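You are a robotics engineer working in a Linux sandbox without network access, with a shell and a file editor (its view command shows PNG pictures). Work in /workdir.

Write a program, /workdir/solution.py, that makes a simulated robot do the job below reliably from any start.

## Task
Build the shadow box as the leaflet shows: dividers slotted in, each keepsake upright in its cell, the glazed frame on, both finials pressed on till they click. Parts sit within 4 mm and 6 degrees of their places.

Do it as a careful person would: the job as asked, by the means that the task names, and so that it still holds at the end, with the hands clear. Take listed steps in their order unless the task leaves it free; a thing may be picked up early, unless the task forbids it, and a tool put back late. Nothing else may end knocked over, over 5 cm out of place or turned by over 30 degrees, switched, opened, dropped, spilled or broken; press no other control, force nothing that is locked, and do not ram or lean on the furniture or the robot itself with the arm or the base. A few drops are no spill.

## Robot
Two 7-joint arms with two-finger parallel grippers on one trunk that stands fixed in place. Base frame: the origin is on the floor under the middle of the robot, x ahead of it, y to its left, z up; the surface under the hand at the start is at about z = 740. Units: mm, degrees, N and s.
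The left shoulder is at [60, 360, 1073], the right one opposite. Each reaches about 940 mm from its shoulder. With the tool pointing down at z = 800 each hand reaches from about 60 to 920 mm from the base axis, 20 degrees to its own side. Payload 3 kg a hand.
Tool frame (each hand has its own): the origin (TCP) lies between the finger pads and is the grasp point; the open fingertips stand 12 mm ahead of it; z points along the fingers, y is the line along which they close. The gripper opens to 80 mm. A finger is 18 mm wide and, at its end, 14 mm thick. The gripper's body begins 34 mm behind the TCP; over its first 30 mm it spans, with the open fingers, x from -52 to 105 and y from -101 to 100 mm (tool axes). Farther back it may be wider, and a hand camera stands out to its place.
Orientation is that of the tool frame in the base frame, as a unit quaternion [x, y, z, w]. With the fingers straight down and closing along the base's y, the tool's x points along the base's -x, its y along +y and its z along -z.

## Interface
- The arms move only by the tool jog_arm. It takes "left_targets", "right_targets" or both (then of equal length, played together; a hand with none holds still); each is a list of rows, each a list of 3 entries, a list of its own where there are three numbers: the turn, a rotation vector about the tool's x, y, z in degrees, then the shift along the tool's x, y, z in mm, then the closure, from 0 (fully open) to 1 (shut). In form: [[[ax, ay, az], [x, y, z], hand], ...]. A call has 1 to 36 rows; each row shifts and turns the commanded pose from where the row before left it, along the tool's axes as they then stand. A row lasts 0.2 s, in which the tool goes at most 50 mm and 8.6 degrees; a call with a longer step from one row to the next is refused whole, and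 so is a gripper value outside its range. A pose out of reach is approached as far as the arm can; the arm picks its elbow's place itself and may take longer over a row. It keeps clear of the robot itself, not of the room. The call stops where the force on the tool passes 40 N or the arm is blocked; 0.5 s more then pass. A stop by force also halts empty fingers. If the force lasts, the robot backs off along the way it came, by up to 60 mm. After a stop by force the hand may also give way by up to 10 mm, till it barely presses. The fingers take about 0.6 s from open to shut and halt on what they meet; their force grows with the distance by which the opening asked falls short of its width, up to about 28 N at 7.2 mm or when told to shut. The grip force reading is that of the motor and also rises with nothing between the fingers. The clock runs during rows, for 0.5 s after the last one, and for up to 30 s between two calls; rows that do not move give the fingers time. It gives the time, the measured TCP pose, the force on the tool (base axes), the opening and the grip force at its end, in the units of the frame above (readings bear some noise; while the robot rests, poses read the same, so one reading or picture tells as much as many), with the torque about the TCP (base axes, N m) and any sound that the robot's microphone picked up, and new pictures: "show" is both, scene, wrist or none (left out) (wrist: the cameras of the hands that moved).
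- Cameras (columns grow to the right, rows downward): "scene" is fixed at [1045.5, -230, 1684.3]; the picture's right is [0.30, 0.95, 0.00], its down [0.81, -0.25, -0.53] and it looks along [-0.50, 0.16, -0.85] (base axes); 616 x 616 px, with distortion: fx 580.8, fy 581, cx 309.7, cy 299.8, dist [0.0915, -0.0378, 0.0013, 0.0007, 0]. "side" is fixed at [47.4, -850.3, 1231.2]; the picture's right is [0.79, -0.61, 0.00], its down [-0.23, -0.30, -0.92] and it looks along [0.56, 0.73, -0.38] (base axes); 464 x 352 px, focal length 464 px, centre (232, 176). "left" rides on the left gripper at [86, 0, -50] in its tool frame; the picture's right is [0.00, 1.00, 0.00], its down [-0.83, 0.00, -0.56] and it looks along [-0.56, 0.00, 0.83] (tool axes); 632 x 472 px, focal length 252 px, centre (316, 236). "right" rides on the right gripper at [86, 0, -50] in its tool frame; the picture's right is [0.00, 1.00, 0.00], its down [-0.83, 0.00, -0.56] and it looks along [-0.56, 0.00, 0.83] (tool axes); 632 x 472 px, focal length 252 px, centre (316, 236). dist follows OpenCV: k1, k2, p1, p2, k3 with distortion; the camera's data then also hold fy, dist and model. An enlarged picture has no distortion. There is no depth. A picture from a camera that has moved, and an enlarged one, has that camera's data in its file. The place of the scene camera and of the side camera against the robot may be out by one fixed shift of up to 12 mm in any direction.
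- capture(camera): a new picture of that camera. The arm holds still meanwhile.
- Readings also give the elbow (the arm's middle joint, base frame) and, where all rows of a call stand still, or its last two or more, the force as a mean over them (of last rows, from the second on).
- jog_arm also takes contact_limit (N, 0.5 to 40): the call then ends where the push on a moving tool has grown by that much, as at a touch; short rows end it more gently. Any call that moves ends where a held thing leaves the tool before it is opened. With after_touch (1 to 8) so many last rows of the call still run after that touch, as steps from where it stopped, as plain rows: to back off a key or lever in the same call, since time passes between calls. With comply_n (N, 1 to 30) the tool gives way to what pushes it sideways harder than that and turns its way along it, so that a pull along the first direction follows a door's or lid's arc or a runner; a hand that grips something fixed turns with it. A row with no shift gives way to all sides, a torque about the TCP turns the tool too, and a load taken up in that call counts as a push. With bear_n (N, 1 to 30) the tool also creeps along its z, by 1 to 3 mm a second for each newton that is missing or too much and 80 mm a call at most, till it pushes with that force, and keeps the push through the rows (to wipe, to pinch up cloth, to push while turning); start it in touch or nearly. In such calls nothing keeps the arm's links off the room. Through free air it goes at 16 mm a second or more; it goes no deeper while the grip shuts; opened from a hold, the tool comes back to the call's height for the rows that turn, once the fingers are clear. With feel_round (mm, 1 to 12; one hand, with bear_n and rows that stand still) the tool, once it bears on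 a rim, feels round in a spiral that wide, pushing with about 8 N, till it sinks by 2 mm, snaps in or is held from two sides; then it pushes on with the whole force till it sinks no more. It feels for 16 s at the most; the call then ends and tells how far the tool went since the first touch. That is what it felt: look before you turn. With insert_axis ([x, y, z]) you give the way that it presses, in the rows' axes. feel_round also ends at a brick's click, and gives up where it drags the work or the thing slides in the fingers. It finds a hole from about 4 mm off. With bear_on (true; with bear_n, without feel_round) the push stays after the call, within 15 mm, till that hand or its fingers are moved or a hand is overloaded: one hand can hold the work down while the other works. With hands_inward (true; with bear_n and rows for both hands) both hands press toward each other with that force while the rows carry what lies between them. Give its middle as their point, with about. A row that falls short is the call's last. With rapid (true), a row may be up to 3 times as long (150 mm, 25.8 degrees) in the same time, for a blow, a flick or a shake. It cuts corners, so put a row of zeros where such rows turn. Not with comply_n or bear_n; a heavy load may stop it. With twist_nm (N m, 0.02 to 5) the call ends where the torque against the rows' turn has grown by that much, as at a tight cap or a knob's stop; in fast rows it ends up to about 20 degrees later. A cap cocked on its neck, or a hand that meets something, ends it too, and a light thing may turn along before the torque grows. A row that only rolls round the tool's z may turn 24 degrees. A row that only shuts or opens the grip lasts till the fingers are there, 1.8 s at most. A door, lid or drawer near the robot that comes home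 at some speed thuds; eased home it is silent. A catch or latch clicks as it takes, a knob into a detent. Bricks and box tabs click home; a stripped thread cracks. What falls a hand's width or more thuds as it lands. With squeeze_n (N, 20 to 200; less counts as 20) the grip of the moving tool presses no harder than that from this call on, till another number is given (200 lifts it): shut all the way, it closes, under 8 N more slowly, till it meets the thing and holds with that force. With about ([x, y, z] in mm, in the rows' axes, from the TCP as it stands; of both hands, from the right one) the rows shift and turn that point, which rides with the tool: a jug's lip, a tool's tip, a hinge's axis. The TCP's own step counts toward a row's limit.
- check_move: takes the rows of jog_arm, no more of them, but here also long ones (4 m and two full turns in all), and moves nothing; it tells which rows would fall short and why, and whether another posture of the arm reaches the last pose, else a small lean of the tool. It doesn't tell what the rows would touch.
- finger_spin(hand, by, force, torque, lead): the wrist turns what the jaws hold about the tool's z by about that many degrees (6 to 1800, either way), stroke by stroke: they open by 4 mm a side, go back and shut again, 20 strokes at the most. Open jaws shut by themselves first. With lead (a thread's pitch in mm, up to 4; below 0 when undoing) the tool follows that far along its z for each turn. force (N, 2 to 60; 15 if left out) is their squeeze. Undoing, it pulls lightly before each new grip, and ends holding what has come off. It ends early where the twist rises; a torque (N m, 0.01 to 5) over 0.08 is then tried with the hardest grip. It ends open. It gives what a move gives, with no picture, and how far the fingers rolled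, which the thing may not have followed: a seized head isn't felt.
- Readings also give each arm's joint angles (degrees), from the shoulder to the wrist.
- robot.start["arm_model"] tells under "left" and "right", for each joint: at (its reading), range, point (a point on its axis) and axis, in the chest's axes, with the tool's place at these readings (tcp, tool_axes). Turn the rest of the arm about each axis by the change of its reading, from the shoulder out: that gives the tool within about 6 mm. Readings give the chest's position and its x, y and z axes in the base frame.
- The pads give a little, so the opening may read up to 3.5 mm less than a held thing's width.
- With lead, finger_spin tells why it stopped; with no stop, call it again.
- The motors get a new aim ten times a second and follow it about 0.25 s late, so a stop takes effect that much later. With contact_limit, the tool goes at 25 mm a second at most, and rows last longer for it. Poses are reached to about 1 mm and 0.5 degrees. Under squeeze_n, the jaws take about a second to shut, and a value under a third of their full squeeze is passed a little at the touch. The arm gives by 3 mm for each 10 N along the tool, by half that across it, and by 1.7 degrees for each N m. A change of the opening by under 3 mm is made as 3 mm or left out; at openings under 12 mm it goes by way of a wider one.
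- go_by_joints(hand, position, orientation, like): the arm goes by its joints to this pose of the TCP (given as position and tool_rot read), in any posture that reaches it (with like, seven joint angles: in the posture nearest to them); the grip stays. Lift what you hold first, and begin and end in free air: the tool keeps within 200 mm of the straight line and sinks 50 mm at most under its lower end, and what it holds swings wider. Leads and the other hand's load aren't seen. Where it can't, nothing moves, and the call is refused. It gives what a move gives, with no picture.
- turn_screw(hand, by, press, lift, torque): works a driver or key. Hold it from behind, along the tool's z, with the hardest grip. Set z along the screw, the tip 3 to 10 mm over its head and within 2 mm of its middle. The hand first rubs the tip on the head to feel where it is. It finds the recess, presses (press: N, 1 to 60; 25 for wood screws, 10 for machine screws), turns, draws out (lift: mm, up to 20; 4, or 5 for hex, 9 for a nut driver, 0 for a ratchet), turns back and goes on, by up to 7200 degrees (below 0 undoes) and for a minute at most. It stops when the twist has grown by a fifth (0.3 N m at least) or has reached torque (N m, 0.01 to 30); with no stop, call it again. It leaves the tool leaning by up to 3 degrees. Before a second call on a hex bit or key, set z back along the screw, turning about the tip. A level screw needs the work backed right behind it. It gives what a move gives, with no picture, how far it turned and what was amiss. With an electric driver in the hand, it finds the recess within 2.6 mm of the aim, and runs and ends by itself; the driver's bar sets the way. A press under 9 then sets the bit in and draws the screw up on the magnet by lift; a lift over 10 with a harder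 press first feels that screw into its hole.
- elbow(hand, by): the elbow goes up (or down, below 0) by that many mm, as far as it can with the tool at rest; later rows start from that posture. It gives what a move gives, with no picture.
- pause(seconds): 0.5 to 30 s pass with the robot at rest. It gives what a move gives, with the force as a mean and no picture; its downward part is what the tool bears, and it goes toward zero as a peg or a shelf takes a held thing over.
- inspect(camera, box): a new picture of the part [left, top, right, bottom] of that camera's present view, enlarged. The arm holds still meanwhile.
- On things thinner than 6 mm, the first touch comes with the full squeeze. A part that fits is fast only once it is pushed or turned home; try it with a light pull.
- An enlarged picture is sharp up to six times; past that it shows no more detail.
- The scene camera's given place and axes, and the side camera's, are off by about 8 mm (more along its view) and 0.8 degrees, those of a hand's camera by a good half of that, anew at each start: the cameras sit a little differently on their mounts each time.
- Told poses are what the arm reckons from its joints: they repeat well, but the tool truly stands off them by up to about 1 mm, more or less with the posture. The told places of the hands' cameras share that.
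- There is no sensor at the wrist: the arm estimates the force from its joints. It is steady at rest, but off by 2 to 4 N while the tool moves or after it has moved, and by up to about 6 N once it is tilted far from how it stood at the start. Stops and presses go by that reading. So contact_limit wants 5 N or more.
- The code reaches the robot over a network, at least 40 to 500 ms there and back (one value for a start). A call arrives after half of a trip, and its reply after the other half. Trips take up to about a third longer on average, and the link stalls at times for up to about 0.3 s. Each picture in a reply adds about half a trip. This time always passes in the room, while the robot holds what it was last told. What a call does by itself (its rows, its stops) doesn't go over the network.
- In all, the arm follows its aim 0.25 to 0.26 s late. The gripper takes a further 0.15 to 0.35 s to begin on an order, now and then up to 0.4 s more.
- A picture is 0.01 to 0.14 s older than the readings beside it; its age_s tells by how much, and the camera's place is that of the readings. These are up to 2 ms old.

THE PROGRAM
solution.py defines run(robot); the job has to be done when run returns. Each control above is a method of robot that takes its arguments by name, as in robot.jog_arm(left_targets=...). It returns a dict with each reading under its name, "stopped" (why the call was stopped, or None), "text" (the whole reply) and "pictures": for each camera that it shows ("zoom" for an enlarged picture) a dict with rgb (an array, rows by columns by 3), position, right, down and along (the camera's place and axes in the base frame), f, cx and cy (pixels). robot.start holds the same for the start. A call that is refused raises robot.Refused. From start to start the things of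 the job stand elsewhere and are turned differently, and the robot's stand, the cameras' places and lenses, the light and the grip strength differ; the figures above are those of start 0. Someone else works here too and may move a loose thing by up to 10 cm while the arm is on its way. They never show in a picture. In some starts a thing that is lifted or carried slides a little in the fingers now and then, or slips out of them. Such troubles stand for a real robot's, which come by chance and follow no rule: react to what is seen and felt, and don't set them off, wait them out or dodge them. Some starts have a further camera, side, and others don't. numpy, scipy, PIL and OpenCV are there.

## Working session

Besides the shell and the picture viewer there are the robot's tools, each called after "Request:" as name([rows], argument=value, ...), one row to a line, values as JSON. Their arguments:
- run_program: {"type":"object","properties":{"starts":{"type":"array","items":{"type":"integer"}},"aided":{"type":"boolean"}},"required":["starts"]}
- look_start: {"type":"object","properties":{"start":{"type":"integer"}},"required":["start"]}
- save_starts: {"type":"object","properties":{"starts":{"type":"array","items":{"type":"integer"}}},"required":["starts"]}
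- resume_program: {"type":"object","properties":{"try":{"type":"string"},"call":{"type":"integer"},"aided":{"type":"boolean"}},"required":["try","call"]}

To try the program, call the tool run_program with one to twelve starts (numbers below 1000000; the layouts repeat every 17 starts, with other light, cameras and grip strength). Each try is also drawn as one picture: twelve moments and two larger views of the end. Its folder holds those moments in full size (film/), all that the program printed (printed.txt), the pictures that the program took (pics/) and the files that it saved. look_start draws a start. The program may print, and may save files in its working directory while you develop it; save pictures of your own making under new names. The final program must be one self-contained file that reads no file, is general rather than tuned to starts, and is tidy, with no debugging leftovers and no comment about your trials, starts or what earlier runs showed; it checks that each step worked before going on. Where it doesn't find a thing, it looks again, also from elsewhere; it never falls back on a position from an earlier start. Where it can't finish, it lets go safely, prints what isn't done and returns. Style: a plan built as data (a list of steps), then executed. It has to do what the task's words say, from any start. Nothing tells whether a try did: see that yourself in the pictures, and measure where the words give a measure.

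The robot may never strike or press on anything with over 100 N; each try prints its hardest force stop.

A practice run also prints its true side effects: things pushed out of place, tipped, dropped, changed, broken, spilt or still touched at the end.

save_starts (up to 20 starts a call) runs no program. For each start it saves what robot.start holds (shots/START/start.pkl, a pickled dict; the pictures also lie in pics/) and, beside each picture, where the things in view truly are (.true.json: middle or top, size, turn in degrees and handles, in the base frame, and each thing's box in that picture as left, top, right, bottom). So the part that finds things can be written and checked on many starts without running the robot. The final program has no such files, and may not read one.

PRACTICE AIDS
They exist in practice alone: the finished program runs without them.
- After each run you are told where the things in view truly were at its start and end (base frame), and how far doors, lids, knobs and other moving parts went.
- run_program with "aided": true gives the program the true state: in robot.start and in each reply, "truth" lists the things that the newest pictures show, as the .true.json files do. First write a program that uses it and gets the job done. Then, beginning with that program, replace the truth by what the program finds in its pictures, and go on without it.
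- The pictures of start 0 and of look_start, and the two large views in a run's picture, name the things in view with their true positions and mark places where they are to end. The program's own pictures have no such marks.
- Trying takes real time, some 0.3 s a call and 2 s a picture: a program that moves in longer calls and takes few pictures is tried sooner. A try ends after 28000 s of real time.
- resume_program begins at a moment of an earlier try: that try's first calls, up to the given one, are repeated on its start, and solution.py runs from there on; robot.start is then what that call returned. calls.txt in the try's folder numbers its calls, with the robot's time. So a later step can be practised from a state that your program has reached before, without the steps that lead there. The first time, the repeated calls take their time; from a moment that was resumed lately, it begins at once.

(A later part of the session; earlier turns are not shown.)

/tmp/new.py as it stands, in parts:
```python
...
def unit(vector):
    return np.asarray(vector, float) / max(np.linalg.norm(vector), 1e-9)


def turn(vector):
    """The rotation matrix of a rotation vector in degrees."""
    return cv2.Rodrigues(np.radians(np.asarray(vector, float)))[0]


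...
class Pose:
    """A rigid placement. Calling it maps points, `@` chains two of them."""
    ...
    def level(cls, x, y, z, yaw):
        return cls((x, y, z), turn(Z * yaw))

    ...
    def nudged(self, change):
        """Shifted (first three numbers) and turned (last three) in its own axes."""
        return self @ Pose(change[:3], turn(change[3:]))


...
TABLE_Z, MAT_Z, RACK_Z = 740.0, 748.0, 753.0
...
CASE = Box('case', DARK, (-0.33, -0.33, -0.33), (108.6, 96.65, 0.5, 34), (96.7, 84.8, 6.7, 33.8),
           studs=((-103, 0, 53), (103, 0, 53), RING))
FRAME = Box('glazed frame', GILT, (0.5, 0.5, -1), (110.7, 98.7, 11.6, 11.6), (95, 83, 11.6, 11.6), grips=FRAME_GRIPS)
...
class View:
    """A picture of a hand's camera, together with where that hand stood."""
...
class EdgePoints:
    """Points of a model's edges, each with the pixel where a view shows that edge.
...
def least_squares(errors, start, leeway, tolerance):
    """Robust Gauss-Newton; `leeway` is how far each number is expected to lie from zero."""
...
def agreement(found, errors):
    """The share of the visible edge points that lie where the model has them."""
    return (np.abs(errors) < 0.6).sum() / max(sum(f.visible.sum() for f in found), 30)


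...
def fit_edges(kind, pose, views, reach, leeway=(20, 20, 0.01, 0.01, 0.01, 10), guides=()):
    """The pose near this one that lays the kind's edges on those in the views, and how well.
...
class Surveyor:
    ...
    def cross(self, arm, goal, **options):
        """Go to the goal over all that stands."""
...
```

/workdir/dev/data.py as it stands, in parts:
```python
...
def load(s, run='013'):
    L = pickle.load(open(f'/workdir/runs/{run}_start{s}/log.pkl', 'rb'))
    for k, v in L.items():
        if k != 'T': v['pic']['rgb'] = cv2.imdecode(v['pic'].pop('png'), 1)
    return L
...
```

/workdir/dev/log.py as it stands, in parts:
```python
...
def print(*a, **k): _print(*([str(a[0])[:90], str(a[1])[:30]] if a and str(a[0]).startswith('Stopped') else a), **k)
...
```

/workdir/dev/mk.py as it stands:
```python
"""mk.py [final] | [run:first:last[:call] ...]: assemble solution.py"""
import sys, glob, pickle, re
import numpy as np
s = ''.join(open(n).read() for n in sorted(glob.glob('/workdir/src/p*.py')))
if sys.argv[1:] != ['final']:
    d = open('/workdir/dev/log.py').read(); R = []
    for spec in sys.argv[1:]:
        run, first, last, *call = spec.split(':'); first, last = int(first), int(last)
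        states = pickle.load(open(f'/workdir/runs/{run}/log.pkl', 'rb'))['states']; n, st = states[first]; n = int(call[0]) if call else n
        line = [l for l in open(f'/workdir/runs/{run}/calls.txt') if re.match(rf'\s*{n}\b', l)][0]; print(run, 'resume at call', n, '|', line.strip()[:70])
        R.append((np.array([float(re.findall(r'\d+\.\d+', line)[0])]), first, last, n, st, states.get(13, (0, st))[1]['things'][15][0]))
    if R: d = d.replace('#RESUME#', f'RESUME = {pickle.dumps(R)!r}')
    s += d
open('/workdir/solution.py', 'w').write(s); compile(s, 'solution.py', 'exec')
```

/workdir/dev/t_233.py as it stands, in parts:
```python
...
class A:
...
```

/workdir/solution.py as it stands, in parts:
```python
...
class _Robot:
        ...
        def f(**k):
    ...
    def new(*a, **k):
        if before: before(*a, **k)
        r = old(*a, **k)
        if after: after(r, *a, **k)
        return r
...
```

View /workdir/runs/072_start233/film.png

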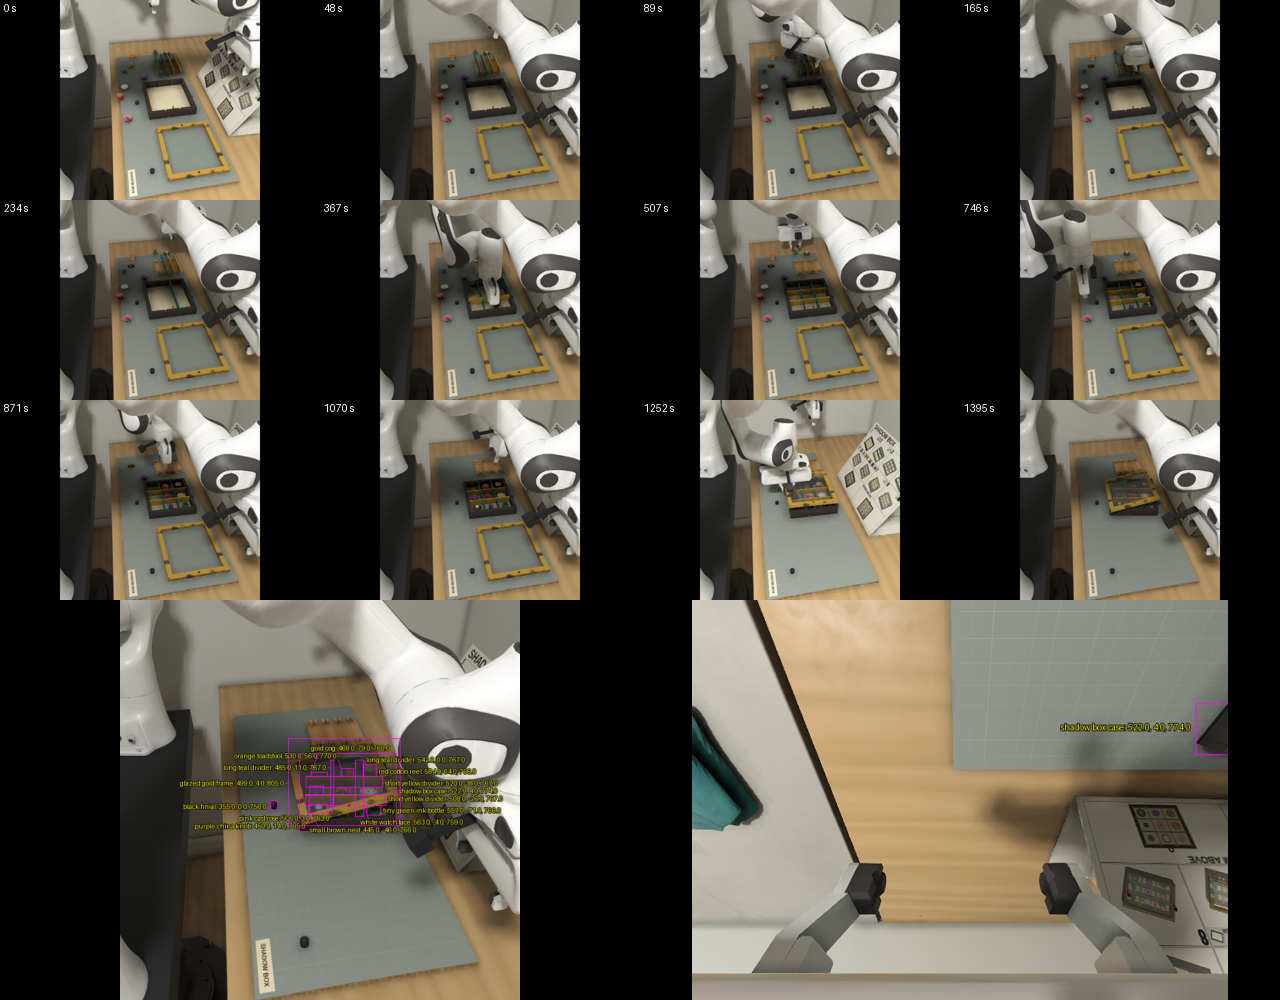

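```bash
cd /workdir; sed -n 340,442p runs/072_start233/log.txt | cut -c1-260
```

```text
[663]     edges case [661, 663] shift [-0.7  0.1 -0. ] 0.10 tilt 0.0 q 0.45 ERR [0.9 0.1 0.5] true tilt 0 yaw -91.0
[663]     edges case [661, 663] shift [-0.9  0.1 -0. ] 0.07 tilt 0.0 q 0.42 ERR [0.6 0.  0.5] true tilt 0 yaw -91.0
[663]   examined case [493.4   3.3 748. ] yaw -91.2 tilt 0.0 ERR [0.9 0.1 0.5] true tilt 0 yaw -91.0
[663]     shift_of ink bottle [ 1.  -1.7]
[663]     shift_of watch face [-0.4  0.5]
[663]     shift_of cotton reel [1.8 1. ]
[663]     shift_of thimble [-0.9  0.1]
[663]     shift_of rose [-0.3 -0.2]
[663]     shift_of toadstool [0.8 1. ]
[663]     shift_of nest [-1.8  0.5]
[663]     shift_of china knob [-1.9 -0.1]
[663]     shift_of cog [1.9 0.2]
[663] STEP 13 lay on the glazed frame at (0, 0)
[665]       elbow {'hand': 'left', 'by': 250} [170.2, 322.1, 1378.0] [170.2, 322.1, 1378.0] ['left hand out of reach, approached as far as the arm can: row 1']
[671]     edges glazed frame [669, 671] shift [ 1.4 -1.  -0. ] 0.03 tilt 0.0 q 0.50 ERR [ 2.6  0.3 -0.2] true tilt 0 yaw -90.0
[671]     edges glazed frame [669, 671] shift [ 1.4 -1.  -0. ] 0.03 tilt 0.0 q 0.50 ERR [ 2.6  0.3 -0.2] true tilt 0 yaw -90.0
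[671]     edges glazed frame [669, 671] shift [ 1.2 -1.  -1.5] 0.04 tilt 0.4 q 0.97 ERR [ 2.4  0.3 -1.7] true tilt 0 yaw -90.0
[671]     edges glazed frame [669, 671] shift [-0.2 -0.1 -1.5] 0.01 tilt 0.4 q 0.97 ERR [ 2.4  0.3 -1.7] true tilt 0 yaw -90.0
[671]   examined glazed frame [ 512.6 -274.7  748. ] yaw 90.0 tilt 0.0 ERR [ 2.6  0.3 -0.2] true tilt 0 yaw -90.0
[671]   misplacement [280.8  34. ]
[677]     edges case [675, 677] shift [-0.7  2.4 -0. ] 0.39 tilt 0.0 q 0.50 ERR [0.2 2.5 0.5] true tilt 0 yaw -91.0
[677]     edges case [675, 677] shift [-0.7  2.4 -0. ] 0.39 tilt 0.0 q 0.51 ERR [0.2 2.5 0.5] true tilt 0 yaw -91.0
[677]   transfer right cost 6.2 open 30.6 drop 0 grip [ 0.  91.  16.8] pick [ 421.6 -274.7  764.8] [-0.  0.  0. 90.] put [402.4   5.1 798.8] [-0.  -0.   0.  88.8]
[683]     align [-0.5  0.  -0.5] [-0.0, -0.16, 0.0, -0.35] aim [0. 0. 0.]
[684]     edges glazed frame [684] shift [-0.7  0.  -0. ] 0.11 tilt 0.0 q 0.06 ERR [ 1.9  0.3 -0.2] true tilt 0 yaw -90.0
[684]   SETBACK the glazed frame has been moved
[691]     edges case [689, 691] shift [ 2.6 -2.7 -0. ] -0.11 tilt 0.0 q 0.42 ERR [ 2.8 -0.1  0.5] true tilt 0 yaw -91.0
[691]     edges case [689, 691] shift [ 2.6 -2.7 -0. ] -0.11 tilt 0.0 q 0.42 ERR [ 2.8 -0.1  0.5] true tilt 0 yaw -91.0
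[691]   examined case [495.3   3.  748. ] yaw -90.9 tilt 0.0 ERR [ 2.8 -0.1  0.5] true tilt 0 yaw -91.0
[696]     divider glazed frame [694, 696] shift [-0.   2.3 -0.8] [ 512.6 -272.5  747.2] yaw 90.0 tilt 0.6 like [2.3 2.6] ERR [ 2.6  2.6 -1. ] true tilt 0 yaw -90.0
[696]     edges glazed frame [694, 696] shift [-0.6 -0.6 -0. ] 0.07 tilt 0.0 q 0.63 ERR [ 2.   1.9 -0.2] true tilt 0 yaw -90.0
[696]     edges glazed frame [694, 696] shift [-0.6 -0.6 -0. ] 0.08 tilt 0.0 q 0.63 ERR [ 2.   1.9 -0.2] true tilt 0 yaw -90.0
[696]     edges glazed frame [694, 696] shift [-0.4 -0.9 -0.4] 0.11 tilt 0.4 q 0.96 ERR [ 2.2  1.7 -1.4] true tilt 0 yaw -90.0
[696]     edges glazed frame [694, 696] shift [ 0.2 -0.3 -1.2] 0.04 tilt 0.4 q 0.96 ERR [ 2.2  1.7 -1.4] true tilt 0 yaw -90.0
[696]   examined glazed frame [ 512.  -273.1  748. ] yaw 90.1 tilt 0.0 ERR [ 2.   1.9 -0.2] true tilt 0 yaw -90.0
[696]   misplacement [278.4  34. ]
[702]     edges case [700, 702] shift [-2.5  2.9 -0. ] 0.17 tilt 0.0 q 0.47 ERR [0.4 2.8 0.5] true tilt 0 yaw -91.0
[702]     edges case [700, 702] shift [-2.5  2.9 -0. ] 0.17 tilt 0.0 q 0.46 ERR [0.4 2.8 0.5] true tilt 0 yaw -91.0
[702]   transfer right cost 6.2 open 30.6 drop 0 grip [ 0.  91.  16.8] pick [ 421.  -273.2  764.8] [ 0.   0.  -0.  90.1] put [404.3   4.4 798.8] [-0.   0.   0.  89.1]
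[708]     align [ 0.4 -0.8 -0.2] [0.08, -0.24, 0.0, -0.26] aim [0. 0. 0.]
[709]       jog right {'contact_limit': 7} [420.5, -273.5, 764.6] F [-1.4, -0.9, 1.7] w 30.4 []
[711]   picked w 15.7 short [-0.4  0.  -0.2]
[716]     align [ 0.3 -0.3 -0.1] [0.32, -0.16, 0.0, -0.1] aim [0. 0. 0.]
[717]       jog right {'contact_limit': 7} [402.1, 7.1, 815.0] F [-2.2, -1.5, 2.0] w 15.7 ["stopped in row 5 (right hand): TOUCH row's line, as far along as the tool got"]
[718]       jog right {'contact_limit': 12} [401.0, 5.6, 814.4] F [-2.3, 0.2, -1.4] w 15.7 []
[719]       jog right {'contact_limit': 12} [401.2, 6.0, 811.2] F [-1.9, -2.1, -0.9] w 15.7 []
[720]       jog right {'contact_limit': 7} [401.3, 6.4, 798.2] F [0.4, -1.1, 1.1] w 15.7 ["stopped in row 5 (right hand): TOUCH row's line, as far along as the tool got"]
[727]     edges glazed frame [725, 727] shift [ 4.1  1.5 -0. ] -0.10 tilt 0.0 q 0.52 ERR [ 1.3  2.2 -0.2] true tilt 0 yaw -91.0
[727]     edges glazed frame [725, 727] shift [ 4.1  1.5 -0. ] -0.11 tilt 0.0 q 0.52 ERR [ 1.3  2.2 -0.2] true tilt 0 yaw -91.0
[727]     edges glazed frame [725, 727] shift [ 4.3  1.4 -0.9] -0.11 tilt 0.5 q 0.84 ERR [ 1.6  2.1 -1.7] true tilt 0 yaw -91.0
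[727]     edges glazed frame [725, 727] shift [ 0.3 -0.1 -1.5] 0.00 tilt 0.5 q 0.85 ERR [ 1.6  2.1 -1.7] true tilt 0 yaw -91.0
[727]   examined glazed frame [496.6   7.1 780.5] yaw 89.3 tilt 0.5 ERR [ 1.6  2.1 -1.7] true tilt 0 yaw -91.0
[727]   misplacement [4.  2.7]
[728]   transfer right cost 6.5 open 30.6 drop 0 grip [ 0.  91.  16.8] pick [405.5   8.3 796.6] [ 0.2 -0.4  0.  89.3] put [401.9   7.  798.8] [-0.   0.   0.  89.3]
[733]     align [0.3 0.1 0.5] [-0.22, -0.21, 0.0, -0.06] aim [0. 0. 0.]
[734]     edges glazed frame [734] shift [-0.5 -0.2 -0. ] 0.12 tilt 0.5 q 0.20 ERR [ 1.   1.9 -1.7] true tilt 0 yaw -91.0
[734]   SETBACK the glazed frame has been moved
[741]     divider glazed frame [739, 741] shift [-0.8  1.   0.1] [495.8   8.1 780.6] yaw 89.3 tilt 0.5 like [2.3 2.4] ERR [ 0.8  3.1 -1.6] true tilt 0 yaw -91.0
[741]     edges glazed frame [739, 741] shift [-0.4  0.2 -0. ] -0.06 tilt 0.0 q 0.71 ERR [ 0.4  3.3 -0.2] true tilt 0 yaw -91.0
[741]     edges glazed frame [739, 741] shift [-0.4  0.2 -0. ] -0.06 tilt 0.0 q 0.71 ERR [ 0.4  3.3 -0.2] true tilt 0 yaw -91.0
[741]     edges glazed frame [739, 741] shift [-0.2 -0.1  0.2] 0.07 tilt 0.6 q 0.96 ERR [ 0.5  3.  -1.4] true tilt 0 yaw -91.0
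[741]     edges glazed frame [739, 741] shift [ 0.2 -0.3 -1.2] 0.13 tilt 0.6 q 0.96 ERR [ 0.5  3.  -1.4] true tilt 0 yaw -91.0
[741]   examined glazed frame [495.6   8.  780.8] yaw 89.4 tilt 0.6 ERR [ 0.5  3.  -1.4] true tilt 0 yaw -91.0
[741]   misplacement [3.6 2.7]
[742]   transfer right cost 6.6 open 30.6 drop 0 grip [ 0.  91.  16.8] pick [404.4   8.9 796.8] [ 0.3 -0.5  0.  89.4] put [401.9   7.  798.8] [-0.   0.   0.  89.3]
[743]     align [ 0.   0.1 -0.1] [0.31, 0.21, 0.0, -0.18] aim [0. 0. 0.]
[744]       jog right {'contact_limit': 7} [404.5, 8.8, 797.9] F [-0.9, 0.0, 1.0] w 31.0 ["stopped in row 5 (right hand): TOUCH row's line, as far along as the tool got"]
[746]   picked w 15.7 short [-0.   0.   1.2]
[751]     align [ 0.1 -0.1  0.1] [-0.16, 0.0, 0.0, -0.1] aim [0. 0. 0.]
[752]       jog right {'contact_limit': 7} [402.5, 7.9, 799.5] F [-1.5, -1.9, 1.0] w 15.7 []
[758]       elbow {'hand': 'right', 'by': 250} [205.2, -264.0, 1349.1] [174.8, -238.9, 1353.9] ['right hand out of reach, approached as far as the arm can: row 1']
[760]     edges glazed frame [757, 760] shift [ 2.6 -0.5 -0. ] -0.23 tilt 0.0 q 0.61 ERR [ 0.1  2.7 -0.2] true tilt 0 yaw -91.0
[760]     edges glazed frame [757, 760] shift [ 2.6 -0.5 -0. ] -0.23 tilt 0.0 q 0.60 ERR [ 0.1  2.7 -0.2] true tilt 0 yaw -91.0
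[760]     edges glazed frame [757, 760] shift [ 3.1 -1.1 -1.3] -0.03 tilt 0.8 q 0.82 ERR [ 0.6  2.1 -1.8] true tilt 0 yaw -91.0
[760]     edges glazed frame [757, 760] shift [ 0.5 -0.5 -1.6] 0.20 tilt 0.7 q 0.81 ERR [ 0.6  2.1 -1.8] true tilt 0 yaw -91.0
[760]   examined glazed frame [496.6   6.2 780.4] yaw 89.5 tilt 0.8 ERR [ 0.6  2.1 -1.8] true tilt 0 yaw -91.0
[760]   misplacement [4.2 3.6]
[761]   transfer right cost 6.5 open 30.6 drop 0 grip [ 0.  91.  16.8] pick [405.4   6.9 796.2] [ 0.4 -0.6  0.  89.5] put [401.9   7.  798.8] [-0.   0.   0.  89.3]
[766]     align [ 0.3 -0.4 -0.7] [-0.18, 0.07, 0.0, 0.11] aim [0. 0. 0.]
[767]       jog right {'contact_limit': 7} [406.4, 6.7, 797.8] F [-0.9, -1.1, 1.7] w 31.0 ["stopped in row 5 (right hand): TOUCH row's line, as far along as the tool got"]
[769]   picked w 15.7 short [-0.   0.   1.7]
[775]     align [-0.6 -0.1  0.2] [-0.16, -0.32, 0.0, -0.26] aim [0. 0. 0.]
[776]       jog right {'contact_limit': 7} [401.4, 7.1, 815.8] F [-3.0, -0.5, 2.3] w 15.7 ["stopped in row 5 (right hand): TOUCH row's line, as far along as the tool got"]
[777]       jog right {'contact_limit': 12} [401.5, 5.8, 815.3] F [-0.6, -1.0, 1.5] w 15.7 []
[778]       jog right {'contact_limit': 12} [401.6, 6.4, 812.7] F [-0.7, -1.3, 1.1] w 15.7 []
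[779]       jog right {'contact_limit': 7} [402.6, 6.8, 808.4] F [-1.3, -1.7, 2.8] w 15.7 ["stopped in row 4 (right hand): TOUCH row's line, as far along as the tool got"]
[780]       jog right {'contact_limit': 12} [401.0, 8.9, 809.3] F [-0.2, -0.1, -0.1] w 15.7 ['stopped in row 20 (right hand): the force on the tool passed its limit at 40 N (the readings are from after the stop); the commanded pose is now the measured one']
[781]       jog right {'contact_limit': 7} [401.0, 9.1, 808.1] F [-0.1, 0.2, 0.2] w 15.7 ["stopped in row 4 (right hand): TOUCH row's line, as far along as the tool got"]
[781]   SETBACK the glazed frame would not go down
[788]     align [ 0.2 -0.7 -0.9] [0.08, -0.24, 0.0, 0.0] aim [0. 0. 0.]
[789]       jog right {'contact_limit': 7} [406.7, 7.3, 803.1] F [-1.6, -2.2, 5.3] w 16.2 ["stopped in row 8 (right hand): TOUCH row's line, as far along as the tool got"]
[790]       jog right {'contact_limit': 12} [405.4, 5.0, 801.8] F [-1.5, 1.1, 2.1] w 16.2 []
[791]       jog right {'contact_limit': 12} [406.0, 6.6, 801.3] F [-2.6, -2.7, 8.0] w 16.2 []
[792]       jog right {'contact_limit': 7} [405.8, 6.5, 801.6] F [-0.7, -1.2, 0.7] w 15.9 ["stopped in row 2 (right hand): TOUCH row's line, as far along as the tool got"]
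[800]     divider glazed frame [798, 800] shift [ 4.4 -1.  14.6] [502.3   4.7 797. ] yaw 89.0 tilt 11.6 like [2.3 2.4] ERR [ 2.1  0.9 -2.3] true tilt 11 yaw -91.0
[800]     edges glazed frame [798, 800] shift [ 0.8 -2.   0. ] -0.36 tilt 0.0 q 0.28 ERR [  4.1  -1.3 -17.2] true tilt 11 yaw -91.0
[800]     edges glazed frame [798, 800] shift [ 0.8 -2.   0. ] -0.36 tilt 0.0 q 0.28 ERR [  4.1  -1.3 -17.2] true tilt 11 yaw -91.0
[800]     edges glazed frame [798, 800] shift [ 0.1 -0.8  0.2] 0.06 tilt 11.5 q 0.81 ERR [ 2.3  0.1 -2.1] true tilt 11 yaw -91.0
[800]     edges glazed frame [798, 800] shift [ 2.3  0.9 10.4] 0.35 tilt 1.9 q 0.36 ERR [ 6.2 -0.2 -6.8] true tilt 11 yaw -91.0
[800]   examined glazed frame [502.4   3.9 797.2] yaw 89.0 tilt 11.5 ERR [ 2.3  0.1 -2.1] true tilt 11 yaw -91.0
[800]   misplacement [12.1 37.6]
[800]   ASIDE glazed frame
[800]   SETBACK no hand can get at the glazed frame
```

```bash
cd /workdir; cat src/p7*; python - <<'E'
import pickle,numpy as np
s=pickle.load(open('shots/233/start.pkl','rb'))
print(s.keys()); 
import pprint; pprint.pprint(s['arm_model']['right'],width=200)
print(s['right_joint angles'],s['right_position'],s['chest position'],s['chest axes'])
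E
```

```text
# ---------------------------------------------------------------- what stands where


@dataclass(eq=False)
class Thing:
    kind: object
    pose: Pose = None       # None while its whereabouts are unknown
    place: Pose = None      # in the case's axes, once it is built in
    home: Pose = None       # where it was first taken from
    views: tuple = ()       # in which it was last seen from close by
    missed_at: object = None    # where a last glance before the pick did not show it
    astray: bool = False    # it may have fallen or been knocked
    clicked: bool = False
    presses: int = 0

    @property
    def middle(self):
        return self.pose(self.kind.middle)


BODY = np.array([((-26, -101, -110), (26, 101, -36)), ((-52, -45, -110), (0, 45, -43)),
                 ((0, -45, -110), (98, 45, -50)), ((-55, -55, -260), (55, 55, -110))], float)


def hand_outline(opening):
    """The corners of the fingertips, palm, camera and wrist, in tool axes."""
    tips = corners(9 * SIDES, np.outer(SIDES, (opening / 2, opening / 2 + 13.6)).ravel(), (FINGERTIP,))
    return np.vstack([tips, *(corners(*box.T) for box in BODY)])


def hand_distance(opening, points):
    """The least distance of the hand from these points in tool axes; below zero if one lies in it."""
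    x, y, z = np.abs(points[:, 0]), np.abs(points[:, 1]) - opening / 2, points[:, 2]
    thickness = 13.6 + 0.62 * np.clip(-3.5 - z, 0, 40)
    fingers = np.stack([x - 9, np.maximum(-y, y - thickness), z - FINGERTIP], 1)
    beyond = np.vstack([fingers[None], np.maximum(BODY[:, None, 0] - points, points - BODY[:, None, 1])])
    outside = np.sqrt((np.maximum(beyond, 0) ** 2).sum(2))
    return np.where(outside > 0, outside, beyond.max(2)).min(initial=50.0)


class Scene:
    """The mat and the things on and round it, as far as they have been seen."""

    def __init__(self):
        self.mat = None
        self.case, self.rack = Thing(CASE), Thing(RACK)
        self.parts = [Thing(step.kind) for step in PLAN]
        self.frame = next(part for part in self.parts if part.kind is FRAME)

    @property
    def landmark(self):
        """What tells where the case is: the frame, once that is on."""
        return self.frame if self.frame.place else self.case

    def guides(self, thing):
        """The crests of the dividers that are built into the thing, with their places."""
        return [(part.kind.crest, part.place) for part in self.parts
                if thing is self.case and isinstance(part.kind, Divider) and part.place]

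    def known(self, but=None):
        return [t for t in (self.case, self.rack, *self.parts) if t.pose is not None and t is not but]

    def obstacles(self, but=None):
        rim = self.mat(MAT.points) if self.mat else np.zeros((0, 3))
        return np.vstack([rim, *(thing.pose(thing.kind.points) for thing in self.known(but))])

    def hiding(self, thing, eye):
        """The walls and bars that stand between the eye and the thing, and a divider's twin."""
        hulls = []
        for other in self.known(thing):
            if other.kind is thing.kind and isinstance(other.kind, Divider):
                hulls.append(other.pose(other.kind.hull + np.sign(other.kind.hull - other.kind.middle)))
            middle, seen_from = other.pose.inverse([thing.middle, eye])
            for solid in other.kind.solids:
                nearest = np.clip(middle, solid.min(0), solid.max(0))
                if (seen_from - nearest) @ (nearest - middle) > 0:
                    hulls.append(other.pose(solid))
        return hulls

    def update(self, thing, pose):
        """Note a thing's pose; the landmark takes the case and all that is built into it along."""
        thing.pose = pose
        if thing is self.landmark:
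            self.case.pose = pose @ (thing.place or Pose()).inverse
            for part in self.parts:
                if part.place:
                    part.pose = self.case.pose @ part.place

    def masks(self, sought=None, look_inside=False):
        """Convex bodies round the known things, where a search need not look; the glass is a place to look."""
        bodies = []
        for thing in self.known(sought):
            kind = thing.kind
            parts = [kind.hull if kind.solids else kind.points]
            if kind in (CASE, FRAME):
                parts = kind.solids if look_inside or self.frame.place else parts
            elif look_inside if kind is RACK else self.under_glass(thing):
                continue
            bodies += [thing.pose(part + 4 * np.sign(part - part.mean(0))) for part in parts]
        return bodies

    def under_glass(self, thing):
        return bool(self.frame.place and thing.place and thing.place.p[2] < CASE.height)

    def ground(self, points):
        """The height of the table, the mat, the case's floor or the frame's glass at these points."""
        heights = TABLE_Z
        for pose, half, top in ((self.mat, MAT.half + 1, MAT.height), (self.case.pose, CASE.inside[:2], FLOOR),
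                                (self.frame.pose, FRAME.inside[:2], GLASS)):
            if pose:
                spots = pose.inverse(points * (1, 1, 0) + Z * pose.p[2]) * (1, 1, 0)
                heights = np.where((np.abs(spots[..., :2]) < half).all(-1), pose(spots + Z * top)[..., 2], heights)
        return heights

    def rest_height(self, kind, pose):
        """The height at which a box of this kind rests, if nothing is amiss, where this pose is."""
        if self.case.pose and (np.abs(self.case.pose.inverse(pose.p)[:2]) < CASE.half).all():
            return MAT_Z + next((step.z for step in PLAN if step.kind is kind), 0)
        return RACK_Z if isinstance(kind, Divider) else MAT_Z

    def could_rest(self, thing, pose):
        """Whether a round thing can lie so: not within a wall or bar, and on the ground unless on a box."""
        if self.under_glass(thing):
            return True
        points, on_a_box = pose(thing.kind.points), False
        for other in self.known(thing):
            if isinstance(other.kind, Box):
                middle = other.pose.inverse(pose(thing.kind.middle))
                on_a_box |= (np.abs(middle[:2]) < other.kind.half + thing.kind.radius).all()
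                if other.kind.inside and any((np.abs(middle - solid.mean(0)) < np.ptp(solid, axis=0) / 2 + 2).all()
                                             for solid in other.kind.solids):
                    return False
        ground = self.ground(points)
        return ground.min() - 5 < points[:, 2].min() < ground.max() + (60 if on_a_box else 5)

    def astride(self, kind, pose, shift=0):
        """The pose of a round thing that stands here, or so much farther out, over the mat's edge; else None."""
        spot = self.mat.inverse(pose.p)
        beyond = np.abs(spot[:2]) - MAT.half
        if not 0.5 < beyond.max() + shift < kind.foot - 1:
            return None
        outward = self.mat.R[:, beyond.argmax()] * np.sign(spot[beyond.argmax()])
        sine = MAT.height / (1.08 * (beyond.max() + shift) + kind.foot)
        axis = outward * sine + Z * math.sqrt(1 - sine ** 2)
        foot = pose.at_height(TABLE_Z + kind.foot * sine).p + outward * shift
        return kind.lying(foot + axis * kind.height / 2, axis)

    def room(self, tool, opening, obstacles):
        """How far the hand stays from the obstacles, the table, the leaflet and the table's ends."""
        outline = tool(hand_outline(opening))
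        left, near, up = self.mat.inverse(outline).T
        leaflet = np.where(np.abs(left) < 250, MAT.half[1] + 8 + 0.55 * up + near, np.inf)
        least = min((outline[:, 2] - self.ground(outline)).min(), leaflet.min(), 580 - np.abs(left).max())
        if least < 0:
            return least
        points = tool.inverse(obstacles)
        close = (np.abs(points) < (17, 70, 20)).all(1) | (points[:, 2] < -20)
        return min(least, hand_distance(opening, points[close]))

    def free_spots(self, thing, near):
        """A few roomy spots on the mat, the nearer to a point the better."""
        grid = corners(range(-340, 341, 20), range(-90, 131, 20), (MAT.height,))
        spots = self.mat(grid)
        gaps = np.array([np.linalg.norm(self.obstacles(thing)[:, :2] - spot[:2], axis=1).min() for spot in spots])
        for other in self.known(thing):
            if other.kind.solids:
                gaps[(np.abs(other.pose.inverse(spots)[:, :2]) < other.kind.half).all(1)] = 0
        roomy = gaps > np.linalg.norm(thing.kind.points[:, :2], axis=1).max() + 16
        merit = np.where(roomy, np.minimum(gaps, 70) - 0.2 * np.linalg.norm(spots - near, axis=1), -np.inf)
        chosen = []
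        while len(chosen) < 6 and np.isfinite(merit.max()):
            chosen.append(spots[merit.argmax()])
            merit[np.linalg.norm(spots - chosen[-1], axis=1) < 60] = -np.inf
        return chosen


# ---------------------------------------------------------------- choosing grips


@dataclass
class Transfer:
    """A way to take a thing and set it down elsewhere."""

    cost: float
    arm: Arm
    grip: Grip
    opening: float      # on the way to the thing
    approach: Pose      # of the tool, with the fingertips just clear of the thing
    pick: Pose          # of the tool
    put: Pose           # of the tool
    drop: float = 0     # how far the thing falls because the fingers can't follow it down
    handed: object = None   # the transfer by which the other hand brings it to the pick


class Planner:
    """Weighs the grips of one thing against the arms' reach and the room for the hand."""

    RELEASE = 4.0   # by how much the fingers open to let go
    MEETING = np.array([520.0, -80.0, 960.0])     # where a thing goes from hand to hand

    def __init__(self, scene, thing):
        self.scene, self.thing, self.obstacles = scene, thing, scene.obstacles(thing)

    @staticmethod
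    def strain(arm, tool):
        """The cost of an awkward pose; infinite if it is out of reach or deep in the other arm's half."""
        across = max(-arm.side * tool([0 * Z, -FLANGE * Z])[:, 1])
        if tool.R[2, 2] > -0.5 or across > 260 or not arm.reaches(tool, 2):
            return np.inf
        *tip, yaw = arm.attitude(tool)
        excesses = ((abs(yaw + 80 * arm.side) - 118) / 3, across / 50, -arm.bend(tool) / 3,
                    np.linalg.norm(arm.wrist(tool)) - STRETCHED + 14)
        return np.linalg.norm(tip) / 12 + abs(yaw) / 50 + np.maximum(excesses, 0).sum()

    def meeting_strain(self, arm, tool):
        """The same where two hands meet: each stays on its own side, and neither points up."""
        if tool.R[2, 2] > 0.2 or (tool(-Z * 100) - self.MEETING)[1] * arm.side < 30 or not arm.reaches(tool):
            return np.inf
        return abs(arm.attitude(tool)[3] + 50 * arm.side) / 5

    def approach(self, pick):
        back = -pick.R[:, 2]
        over = ((self.thing.pose(self.thing.kind.points) - pick.p) @ back).max() + FINGERTIP + 8
        return pick.shifted(back * over)

    def picks(self, arm, grip):
        kind = self.thing.kind
        if hand_distance(grip.width + 4, grip.pose.inverse(kind.points)) < 0:
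            return
        for symmetry in [Pose()] if grip.improvised else kind.turns:
            tool = self.thing.pose @ symmetry @ grip.pose
            strain = self.strain(arm, tool)
            options = []
            for spare in (15, 10, 7, 5) if strain < np.inf else ():
                room = self.scene.room(tool, grip.width + spare, self.obstacles)
                if room > 0.5:
                    options.append((strain + 10 / min(room, 5) + 30 / spare - 4, grip.width + spare))
                if not -5 < room < 4:
                    break
            if options:
                cost, opening = min(options)
                yield cost, tool, opening

    def pinches(self):
        """Grips from above that close on the thing whichever way it lies."""
        pose, grips = self.thing.pose, []
        for yaw, lean, along, depth in itertools.product(range(0, 360, 15), (0, 20, -20), (0, 4, -4), (4, 0)):
            R = pointing_down(yaw, lean)
            tool = Pose(self.thing.middle + R @ (along, 0, depth - FINGERTIP), R)
            x, y, z = tool.inverse(pose(self.thing.kind.points)).T
            between = y[(np.abs(x) < 9) & (z < FINGERTIP - 1)]
            if len(between):
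                centred = pose.inverse @ tool @ Pose(Y * (between.min() + between.max()) / 2)
                grips.append(Grip(centred, np.ptp(between) - 1, np.ptp(between) + abs(along) - depth, True))
        return sorted(grips, key=lambda grip: grip.cost)

    def resting(self, near, tilts):
        """Goals, as (cost, pose), on free spots of the mat with one of these tilts."""
        kind, goals = self.thing.kind, []
        for rank, spot in enumerate(self.scene.free_spots(self.thing, near)):
            for tilt, symmetry in itertools.product(tilts, kind.turns[::2]):
                pose = symmetry @ Pose(R=turn(Y * tilt))
                shift = spot - Z * pose(kind.points)[:, 2].min() - pose(kind.middle) * (1, 1, 0)
                goals.append((2 * rank + abs(tilt), pose.shifted(shift)))
        return goals

    def puts(self, arm, grip, goals, drops):
        for cost, goal in goals:
            tool = goal @ grip.pose
            strain = self.strain(arm, tool)
            for drop in drops if strain < np.inf else ():
                room = self.scene.room(tool.shifted(Z * (drop - 2)), grip.width + self.RELEASE, self.obstacles)
                if room > -0.3 and all(self.scene.room(tool.shifted(Z * (drop + up)), grip.width, self.obstacles) > 1
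                                       for up in (0, 8, 16)):
                    yield cost + strain + 2 * drop + 2 * max(0, 2 - room), tool.shifted(Z * drop), drop
                    break

    def best(self, arms, grips, goals, drops=(0,)):
        """Transfers, cheapest first, to one of the goals, which are given as (cost, pose)."""
        found = []
        for grip, arm in itertools.product(grips, arms):
            if len(found) > 20 and grip.cost > min(transfer.cost for transfer in found):
                break
            picks = sorted(self.picks(arm, grip), key=lambda pick: pick[0])[:3]
            puts = sorted(self.puts(arm, grip, goals, drops), key=lambda put: put[0])[:3] if picks else []
            for (first, pick, opening), (second, put, drop) in itertools.product(picks, puts):
                roll = abs(arm.attitude(put)[3] - arm.attitude(pick)[3])
                cost = grip.cost + first + second + roll / 100 + 2 * (arm is not self.thing.views[0].arm)
                found.append(Transfer(cost, arm, grip, opening, self.approach(pick), pick, put, drop))
        return sorted(found, key=lambda transfer: transfer.cost)

    def presses(self, arms):
        """Transfers, cheapest first, that set the ends of shut fingers on top of the thing."""
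        kind = self.thing.kind
        grips = [Round.grip(kind.height + 0.3 * abs(lean) + 1, 0, lean, 0, abs(lean)) for lean in (0, 12, -12)]
        return self.best(arms, grips, [(0, self.thing.pose @ symmetry) for symmetry in kind.turns])

    def nudges(self, arms, way):
        """The same on its rear shoulder, leaning the way it is to go: so it neither tips nor stays behind."""
        points, ahead, found = self.thing.pose(self.thing.kind.points), unit(way), []
        for lean, yaw, inward in itertools.product((20, 14, 8), range(0, 360, 15), (0, 3, 5, 6.5)):
            tip = turn(np.cross(ahead, Z) * lean)
            depths = points @ tip @ -Z
            shoulder = points[depths < depths.min() + 0.2].mean(0)
            tool = Pose(shoulder + tip @ (ahead * inward + Z * FINGERTIP), tip @ pointing_down(yaw))
            room = min(self.scene.room(tool.shifted(shift), 0, self.obstacles) for shift in (0 * way, way))
            for arm in arms if room > 0.5 else ():
                cost = self.strain(arm, tool) + 100 / lean + inward / 2 + 6 / min(room, 2)
                found.append(Transfer(cost, arm, None, 0, tool, tool, tool))
        return sorted((transfer for transfer in found if transfer.cost < np.inf), key=lambda transfer: transfer.cost)

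    def relays(self, arms, goals):
        """Transfers, cheapest first, in which the thing is turned over by going from hand to hand."""
        kind, found = self.thing.kind, []
        offers = [Pose(self.MEETING - R @ kind.middle, R) for R in kind.offers]
        for grips, (giver, taker), offer in itertools.product(kind.relays, (arms, arms[::-1]), offers):
            (giving, taking), (given, taken) = grips, (offer @ grip.pose for grip in grips)
            meeting = self.meeting_strain(giver, given) + self.meeting_strain(taker, taken)
            if meeting == np.inf:
                continue
            picks = sorted(self.picks(giver, giving), key=lambda pick: pick[0])[:2]
            puts = sorted(self.puts(taker, taking, goals, (0,)), key=lambda put: put[0])[:2] if picks else []
            for (first, pick, opening), (second, put, _) in itertools.product(picks, puts):
                handed = Transfer(0, giver, giving, opening, self.approach(pick), pick, given)
                found.append(Transfer(giving.cost + first + meeting + second, taker, taking, taking.width + 26,
                                      taken @ Pose(-Z * 90), taken, put, handed=handed))
        return sorted(found, key=lambda transfer: transfer.cost)
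dict_keys(['stopped', 'text', 'time_s', 'left_position', 'left_tool_rot', 'left_ft_force', 'left_ft_torque', 'left_gripper_width', 'left_finger_force', 'left_joint angles', 'left_elbow', 'right_position', 'right_tool_rot', 'right_ft_force', 'right_ft_torque', 'right_gripper_width', 'right_finger_force', 'right_joint angles', 'right_elbow', 'chest position', 'chest axes', 'pictures', 'arm_model'])
{'at': [10.13, 13.33, 4.61, 106.45, -1.31, 59.77, 15.37],
 'axis': [[0.0, 0.0, 1.0], [-0.1759, 0.9844, 0.0], [0.227, 0.0406, 0.973], [-0.2523, 0.9675, 0.0185], [0.8378, 0.228, -0.496], [-0.2633, 0.9647, -0.0013], [0.0087, 0.001, -1.0]],
 'point': [[60.0, -360.0, 0.0], [60.0, -360.0, 0.0], [131.7, -347.2, 307.5], [209.3, -326.6, 288.5], [571.0, -230.0, 169.7], [571.0, -230.0, 169.7], [656.8, -206.7, 63.4]],
 'range': [[-164.0, 164.0], [-99.0, 99.0], [-164.0, 164.0], [6.0, 174.0], [-164.0, 164.0], [-33.0, 179.0], [-209.0, 119.0]],
 'slides': [False, False, False, False, False, False, False],
 'tcp': [657.7, -206.6, -36.6],
 'tool_axes': [[-1.0, 0.0018, -0.0087], [0.0018, 1.0, 0.0011], [0.0087, 0.001, -1.0]]}
[10.1, 13.3, 4.6, 106.5, -1.3, 59.8, 15.4] [657.8, -206.3, 1036.4] [-0.0, 0.1, 1073.1] [[1.0, 0.0004, 0.0], [-0.0004, 1.0, 0.0], [0.0, 0.0, 1.0]]
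```

```bash
cd /workdir; cp solution.py /tmp/dev072.py; python dev/mk.py final; cp solution.py /tmp/new.py; cp final_063.py solution.py
cat > dev/t_joint.py <<'E'
import sys, glob, pickle, os
RUN=sys.argv[1]; HAND=sys.argv[2]
sys.argv=[sys.argv[0],'x','/tmp/new.py']
sys.path.insert(0,'/workdir/dev')
from t_233 import *
np.set_printoptions(suppress=True,precision=2,linewidth=200)
D=pickle.load(open(f'runs/{RUN}/log.pkl','rb'))
st=pickle.load(open('shots/233/start.pkl','rb')); M=st['arm_model'][HAND]; CH=np.array(st['chest position'])
def axes(q):
    T=Pose(CH); out=[]
    for at,ax,pt,qi in zip(M['at'],M['axis'],M['point'],q):
        ax=np.array(ax); pt=np.array(pt)
        out.append((T.R@ax,T(pt)))
        R=turn(unit(ax)*(qi-at)); T=T@Pose(pt-R@pt,R)
    return out,T(M['tcp'])
def corr(ax,d):
    w=sum(a*di for (a,p),di in zip(ax,d)); t=sum(np.cross(p,a)*np.radians(di) for (a,p),di in zip(ax,d))
    return Pose(t,turn(w))
arm=A(HAND); arm.white_balance=D['end']['arms'][HAND][2]
def view(rec):
    p=dict(rec['pic']); p['rgb']=cv2.imdecode(p['png'],1)
    arm.measured=Pose(*rec['tool']); arm.opening=rec['opening']
    v=View(p,arm); v.n=rec['n']; v.truth=rec['truth']
    js=[j for j in D['joints'] if j[0]<=rec['n']]
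    v.q=js[-1][2+(HAND=='right')][3]; v.ax,tcp=axes(v.q); v.told0=v.told
    assert np.linalg.norm(tcp-v.tool.p)<10,(tcp,v.tool.p)
    return v
def cal(case,views,prior):
    x=np.zeros(19); leeway=[4,4,8,.5,.5,.5,30,30,.5,.01,.01,10]+[prior]*7
    for span in [9,5,3,3,1.8,1.8,1.2,1.2]:
        arm.mount=Pose().nudged(x[:6])
        for v in views: v.told=corr(v.ax,x[12:])@v.told0
        found=[EdgePoints(v,CASE,case.nudged(x[6:12]),span) for v in views]
        def errors(y): return np.concatenate([f.errors(case.nudged(y[6:12]),(corr(f.view.ax,y[12:])@f.view.told0).nudged(y[:6])) for f in found])
        x=least_squares(errors,x,leeway,span/2.5)
    arm.mount=Pose().nudged(x[:6])
    return case.nudged(x[6:12]),agreement(found,errors(x)),x
if __name__=='__main__':
    recs=[r for r in D['views'] if r['hand']==HAND and r['n']>0]
    own=[view(r) for r in recs if r['pic']['f']>260 and 23<r['n']<46]
    for v in own: print(v.n,v.q)
    for prior in (1e-4,0.05,0.1,0.2,0.5,1):
        case,q,x=cal(Pose.level(490,0,MAT_Z,90),own,prior)
        print('prior',prior,'q',round(q,2),case.p,round(case.yaw,2),'mount',x[:6],'offsets',x[12:])
        print('    tool error at views',[ (corr(v.ax,x[12:])(v.tool.p)-v.tool.p).round(1).tolist() for v in own])
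        for ns,z in (((669,671),748),((694,696),748),((725,727),782),((739,741),782),((757,760),782)):
            vs=[view(r) for r in recs if r['n'] in ns]
            for v in vs: v.told=corr(v.ax,x[12:])@v.told0
            t=[t for t in vs[0].truth if 'frame' in t['name']][0]
            g=Pose.level(*t['centre'][:2],z,t['yaw'])
            p,qq=fit_edges(FRAME,g,vs,5); p2,q2=fit_edges(FRAME,g,vs,5,(20,20,5,2,4,10))
            print('      frame',ns,'level',(p.p-g.p).round(1),round(qq,2),'free',(p2.p-g.p).round(1),round(p2.tilt,1),round(q2,2))
E
python dev/t_joint.py 072_start233 right
```

```text
37 [21.5, 9.8, 21.3, 124.2, -4.8, 46.7, 90.8]
39 [10.5, 21.0, 27.3, 109.0, -0.5, 64.4, 37.5]
41 [18.4, 0.7, 27.1, 142.7, -30.2, 27.0, 71.1]
43 [10.1, 10.8, 29.6, 126.1, -7.4, 44.6, -15.5]
45 [3.2, 10.9, 35.6, 123.6, -8.6, 48.0, -80.8]
prior 0.0001 q 0.57 [491.69   1.7  747.89] 90.05 mount [-0.84  1.58 -6.68 -0.   -0.13 -0.16] offsets [-0. -0.  0.  0.  0.  0. -0.]
    tool error at views [[-0.0, -0.0, 0.0], [-0.0, 0.0, 0.0], [-0.0, -0.0, 0.0], [-0.0, -0.0, 0.0], [-0.0, -0.0, 0.0]]
      frame (669, 671) level [ 2.6  0.3 -0. ] 0.5 free [ 2.4  0.3 -1.5] 0.4 0.97
      frame (694, 696) level [ 2.   1.9 -0. ] 0.63 free [ 2.2  1.7 -1.2] 0.4 0.96
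      frame (725, 727) level [ 1.3  2.2 -0. ] 0.53 free [ 1.6  2.1 -1.5] 0.5 0.84
      frame (739, 741) level [ 0.4  3.3 -0. ] 0.71 free [ 0.6  3.  -1.1] 0.6 0.96
      frame (757, 760) level [ 0.1  2.7 -0. ] 0.61 free [ 0.6  2.1 -1.6] 0.8 0.82
prior 0.05 q 0.58 [491.61   1.66 747.89] 90.05 mount [-0.85  1.55 -6.72 -0.   -0.12 -0.16] offsets [-0.   -0.    0.    0.    0.01  0.01 -0.  ]
    tool error at views [[-0.0, -0.0, 0.0], [-0.0, 0.0, 0.0], [-0.0, -0.0, 0.0], [-0.0, -0.0, 0.0], [-0.0, -0.0, 0.0]]
      frame (669, 671) level [ 2.5  0.4 -0. ] 0.53 free [ 2.3  0.3 -1.4] 0.4 0.97
      frame (694, 696) level [ 2.   1.9 -0. ] 0.65 free [ 2.1  1.7 -1.1] 0.4 0.96
      frame (725, 727) level [ 1.3  2.2 -0. ] 0.54 free [ 1.5  2.1 -1.4] 0.5 0.85
      frame (739, 741) level [ 0.3  3.3 -0. ] 0.71 free [ 0.5  3.  -1.1] 0.6 0.96
      frame (757, 760) level [ 0.1  2.6 -0. ] 0.61 free [ 0.5  2.1 -1.5] 0.8 0.82
prior 0.1 q 0.6 [491.32   1.5  747.88] 90.06 mount [-0.89  1.42 -6.83 -0.03 -0.11 -0.15] offsets [-0.   -0.02  0.01  0.01  0.02  0.05 -0.  ]
    tool error at views [[-0.2, -0.0, 0.0], [-0.2, 0.0, 0.1], [-0.1, -0.1, 0.0], [-0.2, -0.0, 0.0], [-0.2, -0.0, 0.0]]
      frame (669, 671) level [ 2.1  0.5 -0. ] 0.64 free [ 2.   0.4 -1.2] 0.3 0.97
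      frame (694, 696) level [ 1.7  1.9 -0. ] 0.66 free [ 1.8  1.7 -1. ] 0.3 0.95
      frame (725, 727) level [ 1.   2.1 -0. ] 0.56 free [ 1.2  2.  -1.2] 0.5 0.89
      frame (739, 741) level [ 0.1  3.1 -0. ] 0.74 free [ 0.2  2.8 -0.9] 0.6 0.97
      frame (757, 760) level [-0.1  2.4 -0. ] 0.66 free [ 0.2  2.  -1.4] 0.8 0.82
prior 0.2 q 0.77 [491.45   1.22 747.77] 89.91 mount [-0.29  0.81 -5.13  0.05 -0.21 -0.12] offsets [-0.   -0.19  0.02 -0.09  0.09  0.3   0.  ]
    tool error at views [[-0.2, 0.0, 1.9], [-0.3, 0.1, 2.1], [0.5, -0.3, 1.6], [-0.1, -0.1, 1.8], [-0.1, -0.1, 1.7]]
      frame (669, 671) level [ 1.7  1.  -0. ] 0.57 free [ 2.   0.9 -1.2] 0.2 0.96
      frame (694, 696) level [ 1.5  1.7 -0. ] 0.64 free [ 1.7  1.7 -0.9] 0.6 0.83
      frame (725, 727) level [ 0.7  2.  -0. ] 0.69 free [ 0.9  1.8 -0.7] 0.4 0.91
      frame (739, 741) level [ 0.2  2.1 -0. ] 0.7 free [ 0.2  2.4 -0.6] 0.6 0.81
      frame (757, 760) level [0.  1.5 0. ] 0.64 free [ 0.   2.2 -0.9] 0.8 0.76
prior 0.5 q 0.86 [490.69  -1.15 747.89] 89.83 mount [-0.71  0.47 -6.8  -0.09 -0.17 -0.04] offsets [ 0.   -0.05 -0.06 -0.2  -0.02  0.62  0.04]
    tool error at views [[0.1, -1.1, 1.0], [-0.2, -1.2, 1.3], [1.2, -1.3, 0.8], [0.1, -1.2, 0.9], [0.1, -1.3, 0.9]]
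      frame (669, 671) level [ 0.2 -0.8  0. ] 0.98 free [ 0.1 -0.7  0.1] 0.2 0.97
      frame (694, 696) level [ 0.3 -0.4 -0. ] 0.81 free [ 0.3 -0.4  0.3] 0.5 0.86
      frame (725, 727) level [ 0.6 -0.9  0. ] 0.83 free [ 0.5 -0.8  0.3] 0.4 0.91
      frame (739, 741) level [ 0.5 -0.4  0. ] 0.73 free [ 0.4 -0.3  0.4] 0.4 0.81
      frame (757, 760) level [ 0.4 -0.6  0. ] 0.7 free [ 0.3 -0.5  0.4] 0.4 0.76
prior 1 q 0.88 [490.3   -1.63 747.91] 89.84 mount [-1.    0.38 -7.74 -0.17 -0.12 -0.02] offsets [ 0.02  0.13 -0.09 -0.36 -0.08  0.79  0.08]
    tool error at views [[0.3, -1.2, 0.2], [-0.0, -1.4, 0.5], [1.7, -1.3, 0.1], [0.4, -1.2, 0.2], [0.4, -1.3, 0.3]]
      frame (669, 671) level [-0.4 -1.   0. ] 0.86 free [-0.4 -1.   0.5] 0.2 0.98
      frame (694, 696) level [-0.1 -0.8  0. ] 0.82 free [-0.1 -0.9  0.6] 0.3 0.94
      frame (725, 727) level [ 0.4 -1.6  0. ] 0.73 free [ 0.4 -1.6  0.5] 0.4 0.92
      frame (739, 741) level [ 0.4 -1.3  0. ] 0.74 free [ 0.5 -1.2  0.7] 0.3 0.93
      frame (757, 760) level [ 0.3 -1.6  0. ] 0.66 free [ 0.3 -1.4  0.6] 0.3 0.8
```

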